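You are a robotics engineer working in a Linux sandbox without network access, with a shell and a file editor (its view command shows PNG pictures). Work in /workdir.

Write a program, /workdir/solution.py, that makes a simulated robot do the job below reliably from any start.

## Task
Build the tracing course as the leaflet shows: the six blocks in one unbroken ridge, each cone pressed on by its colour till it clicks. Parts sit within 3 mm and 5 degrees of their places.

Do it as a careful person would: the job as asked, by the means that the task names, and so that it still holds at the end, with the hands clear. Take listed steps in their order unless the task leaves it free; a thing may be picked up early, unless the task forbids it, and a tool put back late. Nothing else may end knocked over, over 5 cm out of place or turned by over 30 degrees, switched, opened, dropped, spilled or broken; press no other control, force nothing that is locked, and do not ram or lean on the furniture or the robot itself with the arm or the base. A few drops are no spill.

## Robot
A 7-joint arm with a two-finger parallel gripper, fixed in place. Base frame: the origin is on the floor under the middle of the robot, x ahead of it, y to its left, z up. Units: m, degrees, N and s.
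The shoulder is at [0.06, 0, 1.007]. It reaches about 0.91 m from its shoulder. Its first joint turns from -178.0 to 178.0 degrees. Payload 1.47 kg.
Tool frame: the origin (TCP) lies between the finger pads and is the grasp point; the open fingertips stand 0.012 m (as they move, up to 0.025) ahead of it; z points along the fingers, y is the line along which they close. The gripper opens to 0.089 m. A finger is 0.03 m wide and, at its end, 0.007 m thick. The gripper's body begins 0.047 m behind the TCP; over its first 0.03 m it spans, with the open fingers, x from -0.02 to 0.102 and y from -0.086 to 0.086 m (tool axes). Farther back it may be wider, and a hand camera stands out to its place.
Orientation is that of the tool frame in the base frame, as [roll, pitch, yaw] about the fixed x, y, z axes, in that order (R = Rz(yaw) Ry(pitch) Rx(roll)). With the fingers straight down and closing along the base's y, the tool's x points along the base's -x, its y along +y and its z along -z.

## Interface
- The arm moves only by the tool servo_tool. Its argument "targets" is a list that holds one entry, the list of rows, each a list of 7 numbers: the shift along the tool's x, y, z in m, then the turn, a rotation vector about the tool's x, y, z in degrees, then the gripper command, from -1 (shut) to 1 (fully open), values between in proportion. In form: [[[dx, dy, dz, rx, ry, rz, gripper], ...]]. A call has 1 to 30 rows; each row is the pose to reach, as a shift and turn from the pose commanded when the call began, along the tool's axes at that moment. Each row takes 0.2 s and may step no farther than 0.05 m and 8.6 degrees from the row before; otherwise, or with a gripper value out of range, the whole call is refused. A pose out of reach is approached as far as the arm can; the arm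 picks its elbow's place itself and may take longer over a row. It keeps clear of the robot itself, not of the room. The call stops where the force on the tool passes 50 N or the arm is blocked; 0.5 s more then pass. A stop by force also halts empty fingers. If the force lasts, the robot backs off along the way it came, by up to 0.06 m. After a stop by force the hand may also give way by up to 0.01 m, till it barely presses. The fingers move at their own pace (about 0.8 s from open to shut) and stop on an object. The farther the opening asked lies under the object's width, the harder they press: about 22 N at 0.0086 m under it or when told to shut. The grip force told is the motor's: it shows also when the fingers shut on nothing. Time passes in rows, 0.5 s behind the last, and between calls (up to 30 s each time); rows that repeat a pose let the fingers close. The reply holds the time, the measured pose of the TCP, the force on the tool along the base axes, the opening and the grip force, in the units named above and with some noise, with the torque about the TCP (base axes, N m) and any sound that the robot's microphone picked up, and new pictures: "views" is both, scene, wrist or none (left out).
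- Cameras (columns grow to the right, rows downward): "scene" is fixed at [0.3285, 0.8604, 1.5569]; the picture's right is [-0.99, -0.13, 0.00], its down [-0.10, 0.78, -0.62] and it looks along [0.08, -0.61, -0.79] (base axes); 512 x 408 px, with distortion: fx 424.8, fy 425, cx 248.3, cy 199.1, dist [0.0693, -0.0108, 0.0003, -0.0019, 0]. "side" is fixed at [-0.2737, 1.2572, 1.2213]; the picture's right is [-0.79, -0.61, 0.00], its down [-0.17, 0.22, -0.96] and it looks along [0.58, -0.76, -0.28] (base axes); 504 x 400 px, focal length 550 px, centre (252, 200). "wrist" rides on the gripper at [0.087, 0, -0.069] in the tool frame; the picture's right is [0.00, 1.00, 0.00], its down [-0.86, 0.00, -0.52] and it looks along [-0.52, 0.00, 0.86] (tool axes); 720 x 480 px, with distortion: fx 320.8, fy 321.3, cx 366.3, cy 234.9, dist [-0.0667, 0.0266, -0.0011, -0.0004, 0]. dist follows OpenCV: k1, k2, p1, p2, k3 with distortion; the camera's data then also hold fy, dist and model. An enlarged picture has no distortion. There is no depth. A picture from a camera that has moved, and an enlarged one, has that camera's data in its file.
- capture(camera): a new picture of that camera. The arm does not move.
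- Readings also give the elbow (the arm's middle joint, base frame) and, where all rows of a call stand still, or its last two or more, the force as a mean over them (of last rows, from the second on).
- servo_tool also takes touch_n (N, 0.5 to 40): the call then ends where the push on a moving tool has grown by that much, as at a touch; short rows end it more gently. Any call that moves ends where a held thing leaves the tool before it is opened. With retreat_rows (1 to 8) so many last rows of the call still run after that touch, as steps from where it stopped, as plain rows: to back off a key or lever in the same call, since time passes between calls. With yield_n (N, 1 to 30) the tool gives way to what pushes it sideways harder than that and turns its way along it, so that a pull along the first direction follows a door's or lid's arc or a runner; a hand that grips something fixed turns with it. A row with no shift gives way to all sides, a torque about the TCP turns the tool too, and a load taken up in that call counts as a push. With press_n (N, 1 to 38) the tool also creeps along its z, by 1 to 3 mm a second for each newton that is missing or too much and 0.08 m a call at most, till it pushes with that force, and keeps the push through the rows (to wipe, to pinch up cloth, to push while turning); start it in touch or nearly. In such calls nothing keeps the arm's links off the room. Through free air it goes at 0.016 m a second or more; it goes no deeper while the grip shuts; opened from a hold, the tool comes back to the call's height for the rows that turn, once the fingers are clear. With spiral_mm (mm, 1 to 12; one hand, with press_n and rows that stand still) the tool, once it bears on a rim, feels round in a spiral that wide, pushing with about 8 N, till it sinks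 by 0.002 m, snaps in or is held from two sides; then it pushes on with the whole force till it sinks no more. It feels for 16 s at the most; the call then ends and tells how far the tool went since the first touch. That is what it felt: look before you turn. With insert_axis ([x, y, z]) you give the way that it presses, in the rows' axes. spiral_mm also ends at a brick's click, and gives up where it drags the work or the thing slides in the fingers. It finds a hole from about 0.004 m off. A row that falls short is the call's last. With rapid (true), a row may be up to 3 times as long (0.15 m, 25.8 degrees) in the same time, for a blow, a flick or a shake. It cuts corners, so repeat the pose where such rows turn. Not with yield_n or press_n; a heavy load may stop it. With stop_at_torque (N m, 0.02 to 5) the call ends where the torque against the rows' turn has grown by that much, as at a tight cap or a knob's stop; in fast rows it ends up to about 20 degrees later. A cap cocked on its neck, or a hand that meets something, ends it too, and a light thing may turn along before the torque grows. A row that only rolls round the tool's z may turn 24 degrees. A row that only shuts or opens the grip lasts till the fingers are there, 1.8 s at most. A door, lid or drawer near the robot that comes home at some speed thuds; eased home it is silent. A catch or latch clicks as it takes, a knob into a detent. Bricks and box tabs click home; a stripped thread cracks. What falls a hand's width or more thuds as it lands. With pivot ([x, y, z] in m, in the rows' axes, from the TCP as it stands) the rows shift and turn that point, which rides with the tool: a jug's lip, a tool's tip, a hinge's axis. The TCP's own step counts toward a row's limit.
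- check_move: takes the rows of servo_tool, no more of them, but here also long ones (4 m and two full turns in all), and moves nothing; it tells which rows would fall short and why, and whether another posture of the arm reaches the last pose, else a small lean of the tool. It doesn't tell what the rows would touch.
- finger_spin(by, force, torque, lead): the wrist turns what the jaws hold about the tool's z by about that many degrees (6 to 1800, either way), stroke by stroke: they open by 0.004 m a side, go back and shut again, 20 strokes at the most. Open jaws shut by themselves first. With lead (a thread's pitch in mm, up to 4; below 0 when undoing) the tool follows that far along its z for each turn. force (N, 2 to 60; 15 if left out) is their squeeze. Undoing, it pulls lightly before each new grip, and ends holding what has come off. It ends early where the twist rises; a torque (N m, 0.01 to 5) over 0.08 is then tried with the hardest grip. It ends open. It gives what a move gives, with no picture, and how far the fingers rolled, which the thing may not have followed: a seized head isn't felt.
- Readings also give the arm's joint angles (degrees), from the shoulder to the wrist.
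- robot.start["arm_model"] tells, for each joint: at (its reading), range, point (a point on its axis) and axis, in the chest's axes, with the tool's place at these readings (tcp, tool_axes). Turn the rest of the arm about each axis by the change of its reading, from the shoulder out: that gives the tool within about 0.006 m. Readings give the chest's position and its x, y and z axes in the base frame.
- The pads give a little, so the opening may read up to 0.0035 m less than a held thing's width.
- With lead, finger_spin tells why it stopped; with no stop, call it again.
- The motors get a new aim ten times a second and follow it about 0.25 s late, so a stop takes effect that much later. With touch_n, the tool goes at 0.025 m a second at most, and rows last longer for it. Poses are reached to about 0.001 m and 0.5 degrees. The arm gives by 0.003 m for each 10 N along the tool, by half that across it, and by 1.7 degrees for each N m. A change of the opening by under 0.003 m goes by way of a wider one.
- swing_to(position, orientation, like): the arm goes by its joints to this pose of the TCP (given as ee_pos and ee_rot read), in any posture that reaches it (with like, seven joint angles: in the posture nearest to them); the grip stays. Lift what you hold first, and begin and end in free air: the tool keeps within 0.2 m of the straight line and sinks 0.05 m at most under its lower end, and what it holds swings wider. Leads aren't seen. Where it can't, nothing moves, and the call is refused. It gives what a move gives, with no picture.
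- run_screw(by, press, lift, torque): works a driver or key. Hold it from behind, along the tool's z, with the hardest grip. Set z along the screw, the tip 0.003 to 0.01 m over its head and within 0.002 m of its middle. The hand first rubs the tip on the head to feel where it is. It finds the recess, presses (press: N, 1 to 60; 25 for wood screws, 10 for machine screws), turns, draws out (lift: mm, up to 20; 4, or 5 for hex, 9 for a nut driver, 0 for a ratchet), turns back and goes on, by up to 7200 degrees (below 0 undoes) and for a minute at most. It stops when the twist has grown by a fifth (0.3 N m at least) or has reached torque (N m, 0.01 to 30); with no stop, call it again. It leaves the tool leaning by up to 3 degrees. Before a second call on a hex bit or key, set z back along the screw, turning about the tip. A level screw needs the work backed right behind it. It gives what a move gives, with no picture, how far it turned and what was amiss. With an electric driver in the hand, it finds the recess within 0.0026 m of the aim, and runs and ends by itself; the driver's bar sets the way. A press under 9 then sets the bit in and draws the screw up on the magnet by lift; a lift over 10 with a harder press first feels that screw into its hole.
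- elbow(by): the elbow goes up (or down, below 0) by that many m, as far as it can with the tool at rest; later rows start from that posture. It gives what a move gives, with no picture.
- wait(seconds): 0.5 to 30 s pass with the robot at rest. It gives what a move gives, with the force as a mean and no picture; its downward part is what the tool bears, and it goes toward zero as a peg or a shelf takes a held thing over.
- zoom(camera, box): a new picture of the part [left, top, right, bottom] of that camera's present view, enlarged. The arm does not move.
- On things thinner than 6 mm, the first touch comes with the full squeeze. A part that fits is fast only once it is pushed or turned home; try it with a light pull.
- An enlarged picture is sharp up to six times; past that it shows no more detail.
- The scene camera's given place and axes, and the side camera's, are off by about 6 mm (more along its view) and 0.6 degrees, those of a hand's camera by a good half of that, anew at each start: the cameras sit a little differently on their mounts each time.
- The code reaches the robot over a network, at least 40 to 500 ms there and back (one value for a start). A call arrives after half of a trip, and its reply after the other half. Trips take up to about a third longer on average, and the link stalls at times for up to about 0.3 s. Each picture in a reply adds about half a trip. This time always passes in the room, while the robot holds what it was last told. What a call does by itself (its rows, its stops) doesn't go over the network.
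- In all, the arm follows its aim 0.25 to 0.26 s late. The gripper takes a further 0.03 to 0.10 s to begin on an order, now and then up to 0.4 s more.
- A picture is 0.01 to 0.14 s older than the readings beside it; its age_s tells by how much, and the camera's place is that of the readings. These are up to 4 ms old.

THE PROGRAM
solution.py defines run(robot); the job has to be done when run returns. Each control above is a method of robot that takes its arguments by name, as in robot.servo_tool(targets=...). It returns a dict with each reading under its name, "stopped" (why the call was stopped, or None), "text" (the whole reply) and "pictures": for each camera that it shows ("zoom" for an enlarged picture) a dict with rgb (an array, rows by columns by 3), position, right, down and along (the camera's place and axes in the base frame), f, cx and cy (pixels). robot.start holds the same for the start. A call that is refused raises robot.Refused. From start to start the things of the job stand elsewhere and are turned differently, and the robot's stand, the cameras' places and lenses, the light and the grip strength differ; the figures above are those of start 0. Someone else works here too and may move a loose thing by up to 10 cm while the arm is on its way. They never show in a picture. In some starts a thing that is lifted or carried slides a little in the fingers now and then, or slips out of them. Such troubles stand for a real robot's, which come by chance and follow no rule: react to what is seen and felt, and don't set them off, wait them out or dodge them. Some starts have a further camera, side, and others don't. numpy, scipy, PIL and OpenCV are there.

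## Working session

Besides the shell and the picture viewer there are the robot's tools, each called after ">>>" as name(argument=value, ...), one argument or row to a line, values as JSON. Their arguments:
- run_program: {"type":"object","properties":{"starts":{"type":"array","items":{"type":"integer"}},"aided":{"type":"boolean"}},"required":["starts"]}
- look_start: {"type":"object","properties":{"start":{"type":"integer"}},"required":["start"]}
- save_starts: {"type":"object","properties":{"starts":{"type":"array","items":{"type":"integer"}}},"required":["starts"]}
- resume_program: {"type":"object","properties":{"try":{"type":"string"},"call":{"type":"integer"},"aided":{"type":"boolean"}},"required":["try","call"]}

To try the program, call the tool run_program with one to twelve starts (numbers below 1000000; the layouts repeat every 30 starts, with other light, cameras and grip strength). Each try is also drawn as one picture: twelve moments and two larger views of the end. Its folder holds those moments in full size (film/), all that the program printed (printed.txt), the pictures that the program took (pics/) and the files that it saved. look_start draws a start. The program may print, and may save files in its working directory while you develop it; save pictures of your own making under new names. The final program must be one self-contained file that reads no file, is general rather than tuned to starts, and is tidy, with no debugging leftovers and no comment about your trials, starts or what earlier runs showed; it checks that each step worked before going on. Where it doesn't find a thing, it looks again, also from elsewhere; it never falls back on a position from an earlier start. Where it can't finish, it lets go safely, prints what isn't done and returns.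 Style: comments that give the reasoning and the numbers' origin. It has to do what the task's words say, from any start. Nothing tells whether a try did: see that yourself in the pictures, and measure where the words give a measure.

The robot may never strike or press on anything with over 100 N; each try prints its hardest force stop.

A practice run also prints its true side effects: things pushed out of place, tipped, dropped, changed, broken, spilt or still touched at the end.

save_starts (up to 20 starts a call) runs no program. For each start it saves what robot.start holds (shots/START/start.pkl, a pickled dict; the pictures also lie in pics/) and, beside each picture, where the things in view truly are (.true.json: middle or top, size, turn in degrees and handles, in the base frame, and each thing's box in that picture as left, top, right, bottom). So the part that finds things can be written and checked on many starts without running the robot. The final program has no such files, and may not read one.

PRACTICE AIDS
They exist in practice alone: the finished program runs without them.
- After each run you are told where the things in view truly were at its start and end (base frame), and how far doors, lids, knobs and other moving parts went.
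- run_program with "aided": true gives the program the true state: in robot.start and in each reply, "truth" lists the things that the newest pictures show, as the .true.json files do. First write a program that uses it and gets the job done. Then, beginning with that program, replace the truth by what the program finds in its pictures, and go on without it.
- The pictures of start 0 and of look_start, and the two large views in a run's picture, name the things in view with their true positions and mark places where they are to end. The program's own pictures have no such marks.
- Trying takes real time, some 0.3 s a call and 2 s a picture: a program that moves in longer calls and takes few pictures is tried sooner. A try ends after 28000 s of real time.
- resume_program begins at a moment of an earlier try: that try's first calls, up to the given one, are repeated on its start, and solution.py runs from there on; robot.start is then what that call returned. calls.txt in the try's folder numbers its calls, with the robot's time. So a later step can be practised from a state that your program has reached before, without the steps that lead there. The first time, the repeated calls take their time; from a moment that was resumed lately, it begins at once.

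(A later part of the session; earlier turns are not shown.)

View /workdir/w/m.png

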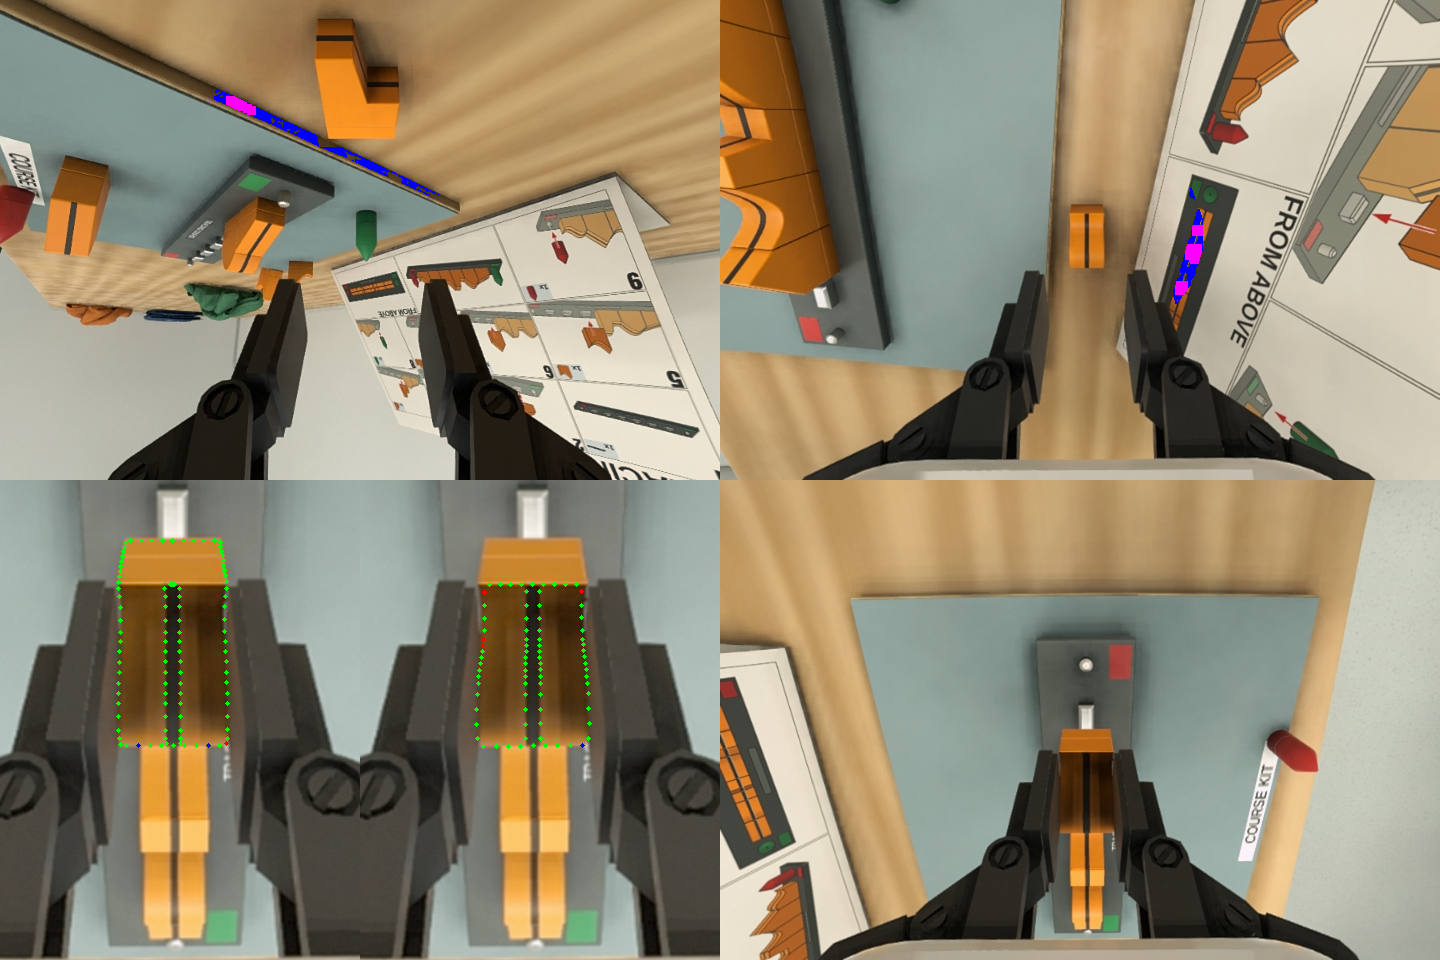

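```bash
cd /workdir && wc -l src/*.py && cat mk.sh && cat src/a_head.py src/b_shapes.py
```

```text
   94 src/a_head.py
  315 src/b_shapes.py
  156 src/c1_views.py
  138 src/c2_fit.py
  171 src/c3_find.py
  176 src/d_arm.py
  370 src/e_plan.py
   87 src/f_world.py
  198 src/g_look.py
  211 src/h_job.py
 1916 total
#!/bin/bash
cd /workdir; cat src/*.py > solution.py
[ "$1" = dev ] && cat w/dev_tail.py >> solution.py
python3 -m pyflakes solution.py 2>/dev/null; python3 -m py_compile solution.py; wc -l solution.py
"""Build the tracing course: six blocks in the leaflet's order, then the two cones.

The hand camera surveys the bench and known shapes are fitted to its pictures; the
same fit calibrates the camera's mount. Every part is then taken with a grasp that a
collision and reach search allows, stood upright first if need be, measured in the
fingers, and pressed onto its tenon or pin. Lengths are in m, angles in degrees.
"""
import itertools
import re
from contextlib import suppress
from dataclasses import dataclass
from functools import cached_property, lru_cache

import cv2
import numpy as np
from scipy import ndimage
from scipy.linalg import block_diag
from scipy.optimize import linear_sum_assignment
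from scipy.spatial import ConvexHull, cKDTree
from scipy.spatial.transform import Rotation

MM = 0.001
X, Y, Z = np.eye(3)


class Trouble(Exception):
    """A step did not work; the caller looks again and tries anew."""


# ---------------------------------------------------------------- rigid motions

def frame(R=np.eye(3), p=(0, 0, 0)):
    """4x4 pose(s) from rotation(s) and position(s)."""
    R, p = np.asarray(R, float), np.asarray(p, float)
    T = np.zeros(np.broadcast_shapes(R.shape[:-2], p.shape[:-1]) + (4, 4))
    T[..., :3, :3], T[..., :3, 3], T[..., 3, 3] = R, p, 1
    return T


def rot(vector):
    """Rotation matrix (or matrices) of rotation vector(s) in degrees."""
    vector = np.asarray(vector, float)
    R = Rotation.from_rotvec(vector.reshape(-1, 3), degrees=True).as_matrix()
    return R.reshape(vector.shape[:-1] + (3, 3))


def rotvec(R):
    """Rotation vector(s) in degrees of rotation matrix (or matrices)."""
    vector = Rotation.from_matrix(R.reshape(-1, 3, 3)).as_rotvec(degrees=True)
    return vector.reshape(R.shape[:-2] + (3,))


def inv(T):
    return np.linalg.inv(T)


def apply(T, points):
    """Points (n, 3) moved by pose(s) T."""
    return points @ np.swapaxes(T[..., :3, :3], -1, -2) + T[..., None, :3, 3]


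def shifted(T, shift):
    return frame(T[..., :3, :3], T[..., :3, 3] + shift)


def nudged(T, step):
    """T shifted by step[:3] and turned about its own origin by step[3:] (radians)."""
    return frame(rot(np.degrees(step[..., 3:])) @ T[..., :3, :3], T[..., :3, 3] + step[..., :3])


def norm(v):
    return np.linalg.norm(v, axis=-1)


def unit(v):
    return v / np.maximum(norm(v), 1e-12)[..., None]


def angle(a, b):
    return np.degrees(np.arccos(np.clip(np.sum(unit(a) * unit(b), -1), -1, 1)))


def swing(a, b):
    """The smallest rotation that takes direction a to direction b."""
    return rot(unit(np.cross(a, b)) * np.asarray(angle(a, b))[..., None])


def flat(x, y, z, yaw):
    return frame(rot(np.multiply.outer(yaw, Z)), np.stack(np.broadcast_arrays(x, y, z), -1))


def grid(*axes):
    return np.stack(np.meshgrid(*axes, indexing='ij'), -1).reshape(-1, len(axes))


# ---------------------------------------------------------------- shapes

# Mixes of white-balanced R, G, B that are high on a thing and low on what is
# beside it, so that its outline is the steepest fall of that mix.
ORANGE, GREEN, RED = (1, 0, -1.6), (-1.3, 2, -0.9), (1, -1.3, 0)
BLUE, PAPER, BRIGHT = (-1, 0, 1), (-0.3, 0, 1), (0.33, 0.34, 0.33)
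RIDGE = (1, 0, 0)               # the orange beside the black line
ANY = (0, 0, 0)                 # any change of colour counts


class Shape:
    """A rigid thing as the cameras and the hand meet it.

    edges: rows of point, tangent, outward direction, a normal that must face the
    camera, a normal that must face away, and the colour mix of that edge.
    pieces: convex parts, as corner lists and as planes, for hiding and for heights.
    stripes: like edges, for the black line on a block.
    line: points and normals along the middle of that line.
    """
    is_cone = False

    def __init__(self, mix=ANY, pitch=2.5 * MM):
        self.mix, self.pitch = mix, pitch
        self.edges = self.stripes = np.zeros((0, 6, 3))
        self.line = np.zeros((0, 2, 3))
        self.pieces, self.planes = [], []

    def edge(self, a, b, out, facing, away, mix=None, count=0):
        count = count or max(1, round(norm(b - a) / self.pitch))
        rows = np.empty((count, 6, 3))
        rows[:, 0] = a + np.outer((np.arange(count) + 0.5) / count, b - a)
        rows[:, 1:] = unit(b - a), out, facing, away, self.mix if mix is None else mix
        self.edges = np.concatenate([self.edges, rows])

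    def outline(self, rings):
        """Silhouette edges of the solid whose cross-sections are these polygons."""
        rings = np.asarray(rings, float)
        levels, k = rings.shape[:2]
        points = rings.reshape(-1, 3)
        faces = [list(range(k))[::-1], list(range(k * (levels - 1), k * levels))]
        for i, j in itertools.product(range(levels - 1), range(k)):
            faces.append([i * k + j, i * k + (j + 1) % k,
                          (i + 1) * k + (j + 1) % k, (i + 1) * k + j])
        areas = [np.cross(points[f], np.roll(points[f], -1, 0)).sum(0) for f in faces]
        sense = np.sign(sum(a @ points[f[0]] for a, f in zip(areas, faces)))
        normal = {pair: sense * unit(a) for a, f in zip(areas, faces)
                  for pair in zip(f, f[1:] + f[:1])}
        for (i, j), n in normal.items():
            m = normal[j, i]
            if sense * np.cross(n, m) @ (points[j] - points[i]) > 0:      # convex edge
                self.edge(points[i], points[j], n + m, n, m)

    def marking(self, corners, mix):
        """Edges of a flat polygon that faces up and stands out in this mix."""
        for a, b in zip(corners, np.roll(corners, -1, 0)):
            self.edge(a, b, (a + b) / 2 - corners.mean(0), Z, -Z, mix)

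    def piece(self, corners):
        corners = np.asarray(corners, float).reshape(-1, 3)
        self.pieces.append(corners)
        self.planes.append(np.unique(ConvexHull(corners).equations.round(6), axis=0))

    @cached_property
    def corners(self):
        points = np.concatenate(self.pieces)
        return points[ConvexHull(points).vertices]


def rectangle(length, width, z=0.0, x=0.0, y=0.0):
    signs = np.array([[-1, -1, 0], [1, -1, 0], [1, 1, 0], [-1, 1, 0]])
    return signs * [length / 2, width / 2, 0] + [x, y, z]


def circle(radius, z=0.0, x=0.0, count=20):
    a = np.arange(count) * 2 * np.pi / count
    return np.c_[x + radius * np.cos(a), radius * np.sin(a), np.full(count, z)]


# All sizes below were measured on enlarged pictures of the kit. A part's frame has
# its origin in the middle of its underside and its x along the row, green to red.
BLOCK_LENGTH, BLOCK_WIDTH, LINE_WIDTH = 34 * MM, 22 * MM, 3 * MM
CONE_RADIUS, CONE_SHOULDER, CONE_HEIGHT = 9.4 * MM, 29.5 * MM, 44 * MM
TENON_X, PIN_X = (np.arange(6) - 2.5) * 35 * MM, 123 * MM
TENON_HEIGHT = 9 * MM           # the pins' too
BASE_LENGTH, BASE_WIDTH, BASE_THICK, BASE_FEET = 276 * MM, 64 * MM, 10 * MM, 2 * MM
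BOARD_LENGTH, BOARD_WIDTH, BOARD_THICK = 330 * MM, 310 * MM, 12 * MM
LEAFLET_WIDTH, LEAFLET_HEIGHT = 420 * MM, 260 * MM
LEAFLET_LEAN, LEAFLET_DEPTH = 139 * MM, 190 * MM


@dataclass
class Hold:
    """Where two pads can meet a part."""
    axis: np.ndarray        # along which they close
    width: float
    cells: np.ndarray       # what the two opposite faces share, in 2 mm cells midway between
    ample: int              # so many cells under the pads hold it well
    least: int              # and so many just do
    cost: float = 0.0


class Part(Shape):
    """A block or cone, with its seat in the base's frame."""

    def __init__(self, name, colour, mix, seat_x):
        super().__init__(mix)
        self.name, self.colour = name, colour
        self.seat = frame(p=seat_x * X)
        self.is_cone = colour != 'orange'
        self.pinches = []           # holds that will do for moving it aside only


def stable_sides(part):
    """The normals of those sides of its hull that the part's centre lies over."""
    sides = []
    hull = ConvexHull(part.corners)
    for plane, (a, b, c) in zip(hull.equations, part.corners[hull.simplices]):
        shares = np.linalg.solve(np.c_[b - a, c - a, plane[:3]], part.centre - a)[:2]
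        stable = shares.min() > -0.03 and shares.sum() < 1.03
        if stable and all(angle(plane[:3], other) > 15 for other in sides):
            sides.append(plane[:3])
    return sides


def rests(part, sides):
    """Poses that lay the part on each of these sides, its centre over the origin."""
    turns = [rot(180 * X) if side @ Z > 0.999 else swing(side, -Z) for side in sides]
    return np.array([frame(R, -(R @ part.centre) * [1, 1, 0] - Z * (part.corners @ R[2]).min())
                     for R in turns])


def make_block(name, seat_x, u, heights):
    """A block whose ridge has these heights (mm) at the shares u of its length."""
    part = Part(name + ' block', 'orange', ORANGE, seat_x)
    ridge = np.c_[(np.array(u) - 0.5) * BLOCK_LENGTH, np.zeros(len(u)), np.array(heights) * MM]
    side = Y * BLOCK_WIDTH / 2
    part.profile = np.concatenate([ridge, ridge[[-1, 0]] * [1, 1, 0]])
    part.line = []
    for a, b in zip(ridge, ridge[1:]):
        n = unit(np.cross(b - a, Y))
        for y in (Y * LINE_WIDTH / 2, -Y * LINE_WIDTH / 2):
            part.edge(a + y, b + y, -y, n, -n, RIDGE)
        count = max(1, round(norm(b - a) / (3 * MM)))
        part.line += [(a + (b - a) * (i + 0.5) / count, n) for i in range(count)]
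    for end, inner, out in (ridge[0], ridge[1], -X), (ridge[-1], ridge[-2], X):
        # The line's ends are short, but they tell a held block's pitch: weigh them more.
        n = unit(np.cross(inner - end, Y)) * -out[0]
        part.edge(end - Y * MM / 2, end + Y * MM / 2, inner - end, n, -out, RIDGE, count=6)
    part.line, part.stripes, part.edges = np.array(part.line), part.edges, part.edges[:0]
    part.outline([part.profile - side, part.profile + side])
    slopes = np.diff(ridge[:, 2]) / np.diff(ridge[:, 0])
    cuts = [0, *(np.flatnonzero(np.diff(slopes) > 1e-6) + 1), len(u) - 1]      # at dents
    for i, j in zip(cuts, cuts[1:]):
        face = np.concatenate([ridge[i:j + 1], ridge[[i, j]] * [1, 1, 0]])
        part.piece([face - side, face + side])
    inner = grid(np.arange(-16, 17, 2) * MM, [0], np.arange(1, 60, 2) * MM)
    inner = inner[inner[:, 2] < np.interp(inner[:, 0], ridge[:, 0], ridge[:, 2])]
    part.centre = inner.mean(0)
    ends = grid([0], np.arange(-10, 11, 2) * MM, np.arange(1, min(heights[0], heights[-1]), 2) * MM)
    part.holds = [Hold(Y, BLOCK_WIDTH, inner, 90, 19), Hold(X, BLOCK_LENGTH, ends, 90, 19)]
    part.spins = np.eye(4)[None]
    part.rests = rests(part, stable_sides(part))
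    return part


def make_cone(colour, mix, seat_x):
    part = Part(colour + ' cone', colour, mix, seat_x)
    rings = [circle(CONE_RADIUS), circle(CONE_RADIUS, CONE_SHOULDER), circle(1.3 * MM, CONE_HEIGHT)]
    part.outline(rings)
    part.piece(rings)
    part.centre = Z * 18 * MM
    part.holds = [Hold(Y, 2 * CONE_RADIUS, grid([0], [0], np.arange(1, 30, 2) * MM), 11, 5)]
    # Tip to foot, for a cone that lies along a wall. Friction holds it even askew.
    for skew in (0, 10, 20):
        axis = rot(skew * X) @ Z
        ends = np.array([Z * CONE_HEIGHT, Y * CONE_RADIUS * (skew > 0)])
        midway = ends - np.outer((ends - ends.mean(0)) @ axis, axis)
        cells = (midway[:, None] + circle(3 * MM, count=8) @ rot(skew * X).T).reshape(-1, 3)
        part.pinches.append(Hold(axis, (ends[0] - ends[1]) @ axis, cells, 16, 16, cost=1 + skew / 25))
    part.spins = flat(0, 0, 0, np.arange(0, 360, 30.0))     # turns that change nothing
    part.rests = rests(part, [-Z, X])
    return part


def make_parts():
    """The parts in the leaflet's order. Neighbours' ends are of equal height."""
    u = np.linspace(0, 1, 13)
    bulge, ripple = np.sin(np.pi * u), np.sin(2 * np.pi * u)
    ridges = [('ramp', [0, 1], [18, 34]),
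              ('arch', u, 34 - 8 * u + 14.5 * bulge),
              ('step', [0, 0.42, 0.58, 1], [26, 26, 50, 50]),
              ('hollow', u, 50 - 8 * u - 15.5 * bulge),
              ('peak', [0, 0.34, 1], [42, 58, 30]),
              ('wave', u, 30 - 8 * u + 5.5 * ripple)]
    blocks = [make_block(name, x, shares, heights)
              for x, (name, shares, heights) in zip(TENON_X, ridges)]
    return blocks + [make_cone('green', GREEN, -PIN_X), make_cone('red', RED, PIN_X)]


def make_base():
    """Origin in the middle of the plate's top; the colour patches lie toward -y."""
    base = Shape(pitch=3 * MM)
    top = rectangle(BASE_LENGTH, BASE_WIDTH)
    base.piece([top, top - Z * BASE_THICK])
    rim = rectangle(BASE_LENGTH - 0.6 * MM, BASE_WIDTH - 0.6 * MM)      # its edges are rounded
    for a, b in zip(rim, np.roll(rim, -1, 0)):
        out = unit(np.cross(b - a, Z))
        base.edge(a, b, out, Z, out)
        # A near edge counts only where the side below it shows broadly enough not
        # to blur with it.
        base.edge(a, b, out, Z, 0.5 * Z - out)
    for x in TENON_X:
        shoulder = rectangle(18 * MM, 10 * MM, 7.3 * MM, x)
        base.piece([shoulder, shoulder * [1, 1, 0], rectangle(15 * MM, 7 * MM, TENON_HEIGHT, x)])
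        base.marking(shoulder, BRIGHT)
    base.pitch = 1.5 * MM           # the patches are the crispest edges: weigh them more
    for x, mix in ((-PIN_X, GREEN), (PIN_X, RED)):
        base.piece([circle(4 * MM, z, x, 8) for z in (0, TENON_HEIGHT)])
        base.marking(rectangle(22 * MM, 14 * MM, 0, x, -22 * MM), mix)
    return base


@lru_cache
def make_course(base, parts):
    """The base with these parts in their seats, as one shape."""
    course = Shape()
    for shape, shift in [(base, 0), *((part, part.seat[:3, 3]) for part in parts)]:
        edges, stripes = shape.edges.copy(), shape.stripes.copy()
        edges[:, 0] += shift
        stripes[:, 0] += shift
        if shape is not base:
            edges[abs(edges[:, 1, 1]) > 0.99, 5] = ANY      # behind a cross edge is more orange
            stripes = stripes[abs(stripes[:, 1, 1]) < 0.5]  # and the line runs on
        course.edges = np.concatenate([course.edges, edges, stripes])
        for corners in shape.pieces:
            course.piece(corners + shift)
    return course


def make_patches():
    patches = Shape()
    for x in (-PIN_X, PIN_X):
        patches.piece([rectangle(24 * MM, 16 * MM, z, x, -22 * MM) for z in (0, MM)])
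    return patches


def make_board():
    board = Shape(BLUE, 8 * MM)
    top = rectangle(BOARD_LENGTH, BOARD_WIDTH)
    board.piece([top, top - Z * BOARD_THICK])
    board.marking(rectangle(BOARD_LENGTH - 4 * MM, BOARD_WIDTH - 4 * MM), BLUE)    # inside a rim
    return board


def make_leaflet():
    """Origin in the middle of the sheet's lower edge; it leans back toward +y."""
    leaflet = Shape(PAPER, 8 * MM)
    left, right = np.outer([-1, 1], X * LEAFLET_WIDTH / 2) + Z * 5 * MM
    up = np.array([0, LEAFLET_LEAN, LEAFLET_HEIGHT])
    front = unit(np.cross(X, up))
    leaflet.edge(left, right, -up, front, -front)
    for corner in (left, right):    # higher up, the sides show against the white wall
        leaflet.edge(corner, corner + 0.4 * up, corner, front, -front)
    sheet = np.array([left, right, right + up, left + up])
    leaflet.piece([*sheet, *(sheet[:2] + Y * LEAFLET_DEPTH)])       # with its prop
    return leaflet


# The hand in the tool frame, measured on side views of it.
FULL_GAP, PAD_WIDTH, PAD_LENGTH = 89 * MM, 30 * MM, 41 * MM


def finger_tip(gap):
    """How far the tips stand ahead of the TCP: they ride on links 55 mm long."""
    return np.sqrt(54.7 ** 2 - (gap / MM / 2 - 9.5) ** 2) * MM - 29.7 * MM


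def hand_boxes(shut, wide):
    """Boxes (n, low/high, xyz) round the hand as its gap goes from shut to wide.

    The first FINGER_BOXES are the pads and their backings.
    """
    a, b = shut / 2 / MM, wide / 2 / MM
    back, tip = finger_tip(wide) / MM, finger_tip(shut) / MM
    finger = [[(-15, a, back - 41), (15, b + 7, tip)],
              [(-8.5, a + 6, back - 45), (8.5, b + 13, tip - 9)],
              [(-15, a + 1, -55), (15, b + 18, tip - 42)],          # knuckle
              [(-9, a + 10, back - 68), (9, b + 32, tip - 52)],     # outer link
              [(-7, a + 25, -95), (7, b + 51, tip - 66)]]
    boxes = []
    for (x0, y0, z0), (x1, y1, z1) in finger:
        boxes += [[(x0, y0, z0), (x1, y1, z1)], [(x0, -y1, z0), (x1, -y0, z1)]]
    boxes += [[(-28, -52, -90), (28, 52, -47)],                     # body
              [(-39, -54, -200), (39, 54, -90)],
              [(-56, -18, -124), (-30, 18, -82)],                   # box on its back
              [(30, -8, -134), (90, 8, -92)],                       # camera stalk
              [(74, -18, -106), (112, 18, -68)]]                    # camera
    return np.array(boxes) * MM


FINGER_BOXES = 4


def box_corners(boxes):
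    return np.array([grid(*box.T) for box in boxes])


def make_hand(gap):
    """The fingers and the body's front, as far as they hide things from the camera."""
    hand = Shape()
    for corners in box_corners(hand_boxes(gap, gap)[:-4]):
        hand.piece(corners)
    return hand
```

```bash
cd /workdir && cat src/c1_views.py src/c2_fit.py
```

```text
# ---------------------------------------------------------------- pictures

def chroma(rgb):
    """log(R/G) and log(G/B): shade changes neither. The 4 tames the grain in the dark."""
    log = np.log(rgb + 4.0)
    return log[..., 0] - log[..., 1], log[..., 1] - log[..., 2]


def white_balance(rgb):
    """Gains that give the bench's wood the colour it has under neutral light."""
    u, v = chroma(rgb)
    wood = (u > 0) & (v > 0.15) & (abs(u + v - 0.75) < 0.45) & (rgb[..., 1] > 70)
    if wood.mean() < 0.02:
        return np.ones(3)
    return np.exp([0.2 - np.median(u[wood]), 0, np.median(v[wood]) - 0.37]) * (
        150 / np.median(rgb[wood][:, 1]))


class View:
    """A white-balanced picture, its colour masks and its camera."""

    def __init__(self, picture, gains, hand=None):
        self.rgb = (picture['rgb'] * gains).astype(np.float32)
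        axes = np.transpose([picture['right'], picture['down'], picture['along']])
        self.told = frame(Rotation.from_matrix(axes).as_matrix(), picture['position'])
        self.camera = self.told     # calibration puts the true pose here
        self.f = np.array([picture['f'], picture.get('fy', picture['f'])])
        self.centre = np.array([picture['cx'], picture['cy']])
        self.dist = picture.get('dist', np.zeros(5))
        self.size = np.array(self.rgb.shape[1::-1])
        self.hand = hand            # the hand's shape and its pose in the told camera's frame
        soft = cv2.GaussianBlur(self.rgb, (0, 0), 0.7)
        (u, v), light = chroma(soft), soft[..., 1]
        grey = (abs(u) < 0.25) & (abs(v) < 0.17)
        self.masks = {              # u + v is under 0.75 on wood, over 0.95 on a block in glare
            'orange': (u > 0.18) & (v > 0.53) & (u + v > 0.83),
            'green': (u < -0.27) & (v > 0.1),
            'red': (u > 0.55) & (v < 0.53),
            'wood': (abs(u - 0.2) < 0.13) & (abs(v - 0.37) < 0.15),
            'blue': grey & (u < -0.07) & (light > 95),
            'dark': grey & (u > -0.09) & (light < 125),
            'white': grey & (u > -0.03) & (light > 130)}

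    def local(self, points):
        return (points - self.camera[:3, 3]) @ self.camera[:3, :3]

    def project(self, points):
        """Pixels of points (..., 3); far outside the picture for those out of view."""
        q = self.local(points)
        xy = q[..., :2] / np.maximum(q[..., 2:], 1e-4)
        r2 = np.sum(xy ** 2, -1, keepdims=True)
        k1, k2, p1, p2 = self.dist[:4]
        p = np.array([p2, p1])
        bent = xy * (1 + k1 * r2 + k2 * r2 ** 2 + 2 * xy @ p[:, None]) + r2 * p
        return np.where(r2 < 3, bent * self.f + self.centre, -1e3)

    def contains(self, pixels, margin=0):
        return np.all((pixels >= margin) & (pixels <= self.size - 1 - margin), -1)

    def cover(self, things, grow=0):
        """Mask of the pixels that these (shape, pose) pairs cover."""
        mask = np.zeros(self.size[::-1], np.uint8)
        for shape, pose in things:
            for corners in shape.pieces:
                pixels = self.project(apply(pose, corners))
                pixels = pixels[pixels[:, 0] != -1e3]
                if len(pixels) > 2:
                    hull = cv2.convexHull(np.int32(np.round(pixels * 16)))
                    cv2.fillConvexPoly(mask, hull, 1, shift=4)
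        return cv2.dilate(mask, np.ones((2 * grow + 1,) * 2, np.uint8)) > 0

    def fingers(self):
        return [(self.hand[0], self.told @ self.hand[1])] if self.hand else []


def sample(image, pixels, border=0.0):
    """Bilinear values of an image at pixels (..., 2)."""
    count = pixels[..., 0].size
    padded = np.zeros((count // 1024 + 1, 1024, 2), np.float32)     # remap takes 2-d maps
    padded.reshape(-1, 2)[:count] = pixels.reshape(-1, 2)
    values = cv2.remap(image.astype(np.float32, copy=False), padded, None, cv2.INTER_LINEAR,
                       borderMode=cv2.BORDER_CONSTANT, borderValue=border)
    return values.reshape((-1,) + image.shape[2:])[:count].reshape(
        pixels.shape[:-1] + image.shape[2:])


class Plan:
    """The views' masks laid onto a level square and averaged, for finding flat things."""

    def __init__(self, views, middle, half, cell):
        ticks = np.arange(-half, half + cell / 2, cell)
        self.points = (grid(ticks, ticks, [0]) + middle).reshape(len(ticks), len(ticks), 3)
        self.cell, self.maps, seen = cell, {}, 1e-3
        for view in views:
            pixels = view.project(self.points)
            clear = ~view.cover(view.fingers(), 12)
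            seen = seen + sample(clear, pixels)
            for name, mask in view.masks.items():
                self.maps[name] = self.maps.get(name, 0) + sample(mask & clear, pixels)
        self.maps = {name: np.float32(total / seen) for name, total in self.maps.items()}

    def search(self, pattern, yaws):
        """The best pose and score of a pattern, a list of (weights by mask, points)."""
        reach = int(max(norm(points).max() for _, points in pattern) / self.cell) + 2
        layers = [sum(weight * self.maps[name] for name, weight in weights.items())
                  for weights, _ in pattern]
        best = None, -np.inf
        for yaw in yaws:
            score = 0
            for layer, (_, points) in zip(layers, pattern):
                cells = np.round(points @ rot(yaw * Z)[:2, :2].T / self.cell).astype(int) + reach
                kernel = np.zeros((2 * reach + 1,) * 2, np.float32)
                np.add.at(kernel, tuple(cells.T), 1 / len(cells))
                score = score + cv2.filter2D(layer, -1, kernel, borderType=cv2.BORDER_CONSTANT)
            at = np.unravel_index(score.argmax(), score.shape)
            if score[at] > best[1]:
                best = flat(*self.points[at], yaw), float(score[at])
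        return best


def area(length, width, x=0.0, y=0.0, rim=None):
    """Points that fill a rectangle or, with rim, a band that wide round it."""
    half = np.array([length, width]) / 2
    points = grid(*[np.arange(-h + MM, h, 2 * MM) for h in half + (rim or 0)])
    return (points[np.any(abs(points) > half, 1)] if rim else points) + [x, y]


def search_board(plan):
    """Blue-grey with wood all round; the floor, of like colour, has no such rim."""
    return plan.search([({'blue': 0.5, 'wood': -0.5}, area(BOARD_LENGTH, BOARD_WIDTH)),
                        ({'wood': 0.5}, area(BOARD_LENGTH, BOARD_WIDTH, rim=30 * MM))],
                       np.arange(0, 180, 4))


def search_base(plan):
    """A dark bar, maybe with blocks on, a green and a red patch, and no more dark round it."""
    return plan.search([({'dark': 0.6, 'orange': 0.3}, area(BASE_LENGTH, BASE_WIDTH)),
                        ({'dark': -0.6}, area(BASE_LENGTH, BASE_WIDTH, rim=16 * MM)),
                        ({'green': 0.2}, area(22 * MM, 14 * MM, -PIN_X, -22 * MM)),
                        ({'red': 0.2}, area(22 * MM, 14 * MM, PIN_X, -22 * MM))],
                       np.arange(0, 360, 3))


def search_leaflet(plan, heading):
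    """The sheet's foot: paper behind it, none before it, and wood past both ends.

    It faces whoever looks at the kit along heading; the bench's front edge, with the
    pale floor beyond it, would face the other way.
    """
    ends = [area(30 * MM, 30 * MM, side * (LEAFLET_WIDTH / 2 + 25 * MM)) for side in (-1, 1)]
    return plan.search([({'white': 0.6, 'wood': -0.3}, area(LEAFLET_WIDTH, 24 * MM, y=12 * MM)),
                        ({'white': -0.3, 'wood': 0.2}, area(LEAFLET_WIDTH, 24 * MM, y=-12 * MM)),
                        ({'wood': 0.1}, ends[0]), ({'wood': 0.1}, ends[1])],
                       heading - 90 + np.arange(-88, 90, 4))


# ---------------------------------------------------------------- fitting shapes to pictures

def hidden(shape, points, eyes, margin):
    """Which points have the shape, grown by margin, between them and their eye."""
    hit = np.zeros(len(points), bool)
    for planes in shape.planes:
        height = points @ planes[:, :3].T + planes[:, 3] - margin
        rate = (eyes - points) @ planes[:, :3].T + 1e-12
        crossing = -height / rate
        hit |= (np.where(rate < 0, crossing, 0).max(1).clip(0)
                < np.where(rate > 0, crossing, 1).min(1))
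    return hit


def behind_hand(view, points, held):
    """Which points the hand hides. A held part touches the pads; all else keeps 2 mm off."""
    hit = np.zeros(len(points), bool)
    for hand, pose in view.fingers():
        hit |= hidden(hand, apply(inv(pose), points), apply(inv(pose), view.camera[None, :3, 3]),
                      (-0.8 if held else 2) * MM)
    return hit


def edges_facing(view, edges, poses):
    """Indices (pose, edge) of the edges that would show, and the eye in each pose's frame."""
    eyes = apply(inv(poses), view.camera[None, :3, 3])
    facing, away = (eyes[:, 0] @ edges[:, k].T - np.sum(edges[:, 0] * edges[:, k], 1) for k in (3, 4))
    which, edge = np.nonzero((facing > 0) & (away < 0))
    return which, edge, eyes[which, 0]


def measure(view, shape, poses, reach, covered, held=False, lines=False):
    """Look for the shape's edges within reach pixels of where the poses put them.

    For each edge point in sight: its pose's index, the offset in pixels, how clear
    the edge is (0 to 1), and the offset's derivatives by the pose and by the camera.
    """
    edges = np.concatenate([shape.edges, shape.stripes]) if lines else shape.edges
    which, edge, eyes = edges_facing(view, edges, poses)
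    rows = edges[edge]
    arm, tangent, out = np.einsum('nab,nkb->kna', poses[which, :3, :3], rows[:, :3])
    points = arm + poses[which, :3, 3]
    pixels = view.project(points)
    keep = view.contains(pixels, reach + 3) & (sample(covered, pixels) == 0)
    keep[keep] = ~hidden(shape, rows[keep, 0], eyes[keep], -0.4 * MM)
    keep[keep] = ~behind_hand(view, points[keep], held)
    which, rows, arm, tangent, out, points, pixels = (
        a[keep] for a in (which, rows, arm, tangent, out, points, pixels))

    slopes = (view.project(points[:, None] + 0.1 * MM * np.eye(3)) - pixels[:, None]) / (0.1 * MM)
    along = unit(np.einsum('na,nab->nb', tangent, slopes))
    across = along @ [[0, 1], [-1, 0]]
    across *= np.sign(np.einsum('na,nab,nb->n', out, slopes, across))[:, None]
    steps = np.arange(-reach - 2, reach + 3.0)
    spots = pixels[:, None] + steps[:, None] * across[:, None]
    colours = sum(sample(view.rgb, spots + side * along[:, None]) for side in (-0.7, 0.7)) / 2
    if held:                # in the pads' shade a part is nearly black: compare by ratio
        colours, rows[:, 5] = 100 * np.log(colours + 10), ANY
    change = (colours[:, :-2] - colours[:, 2:]) / 2
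    fall = np.where(rows[:, 5].any(1)[:, None], np.einsum('nkc,nc->nk', change, rows[:, 5]),
                    norm(change))
    peaks = (fall[:, 1:-1] >= fall[:, :-2]) & (fall[:, 1:-1] > fall[:, 2:])
    merit = peaks * fall[:, 1:-1] / (1 + (steps[2:-2] / reach) ** 2)
    at, n = merit.argmax(1), np.arange(len(fall))
    a, b, c = fall[n, at], fall[n, at + 1], fall[n, at + 2]
    offset = steps[2:-2][at] + 0.5 * (c - a) / np.maximum(2 * b - a - c, 1e-3)
    # Grain and wood figure fall by under 4 levels a pixel, true edges by 16 and more.
    clear = np.where(merit[n, at] > 0, np.clip((b - 4) / 12, 0, 1), 0)
    by_shift = np.einsum('nab,nb->na', slopes, across)
    turned = by_shift @ view.camera[:3, :3]
    return (which, np.clip(offset, -reach - 1, reach + 1), clear,
            np.c_[by_shift, np.cross(arm, by_shift)],
            -np.c_[turned, np.cross(view.local(points), turned)])


def weights(offset, clear, reach):
    """Tukey-like weights for an edge noise of 0.5 px; far edges belong to other things."""
    return clear / (1 + (offset / (0.5 * reach)) ** 2) ** 2 / 0.5 ** 2


def stiffness(shift, turn, axes=np.eye(3)):
    """Inverse covariance of a pose known to these m and degrees along the given axes."""
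    sigma = np.r_[np.broadcast_to(shift, 3), np.radians(np.broadcast_to(turn, 3))]
    both = np.kron(np.eye(2), axes)
    return both @ np.diag(sigma ** -2.0) @ both.T


def departure(poses, origins):
    turn = rotvec(poses[..., :3, :3] @ np.swapaxes(origins[..., :3, :3], -1, -2))
    return np.concatenate([poses[..., :3, 3] - origins[..., :3, 3], np.radians(turn)], -1)


def fit(shape, guesses, views, prior, others=(), reaches=(6, 4, 3, 2, 2), held=False):
    """Refine each guessed pose by itself.

    Edges that run into the other (shape, pose) pairs in a picture are left out.
    """
    poses = guesses = np.reshape(guesses, (-1, 4, 4))
    covers = [np.float32(view.cover(others, 1)) for view in views]
    for reach in reaches:
        found = [measure(view, shape, poses, reach, covered, held, True)
                 for view, covered in zip(views, covers)]
        which, offset, clear, J = (np.concatenate(a) for a in list(zip(*found))[:4])
        pick = np.equal.outer(np.arange(len(poses)), which)
        weighted = J * weights(offset, clear, reach)[:, None]
        normal = (pick @ (weighted[:, :, None] * J[:, None]).reshape(-1, 36)).reshape(-1, 6, 6)
        pull = pick @ (weighted * offset[:, None]) - departure(poses, guesses) @ prior
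        poses = nudged(poses, np.linalg.solve(normal + prior, pull[..., None])[..., 0])
    return poses


def calibrate(things, views, mount, reaches):
    """Fit the poses of still things and the hand camera's true mount together.

    things: (shape, pose, prior) triples. The mount is the true camera in the frame
    of the told one. Gives it and the poses, and sets the views' cameras.
    """
    origins = np.array([pose for _, pose, _ in things] + [np.eye(4)])
    poses = np.concatenate([origins[:-1], [mount]])
    # The camera's told place is off by some 4 mm, more along its view, and 0.4 degrees.
    priors = [prior for *_, prior in things] + [stiffness([4 * MM, 4 * MM, 8 * MM], 0.5)]
    for reach in reaches:
        normal = block_diag(*priors)
        pull = -normal @ departure(poses, origins).ravel()
        for view, (i, (shape, *_)) in itertools.product(views, enumerate(things)):
            view.camera = view.told @ poses[-1]
            _, offset, clear, J, by_camera = measure(view, shape, poses[i:i + 1], reach, view.cover(()))
            J = np.c_[J, by_camera @ np.kron(np.eye(2), poses[-1, :3, :3].T)]
            weighted = J.T * weights(offset, clear, reach)
            at = np.r_[6 * i:6 * i + 6, -6:0]
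            normal[np.ix_(at, at)] += weighted @ J
            pull[at] += weighted @ offset
        poses = nudged(poses, np.linalg.solve(normal, pull).reshape(-1, 6))
    for view in views:
        view.camera = view.told @ poses[-1]
    return poses[-1], poses[:-1]
```

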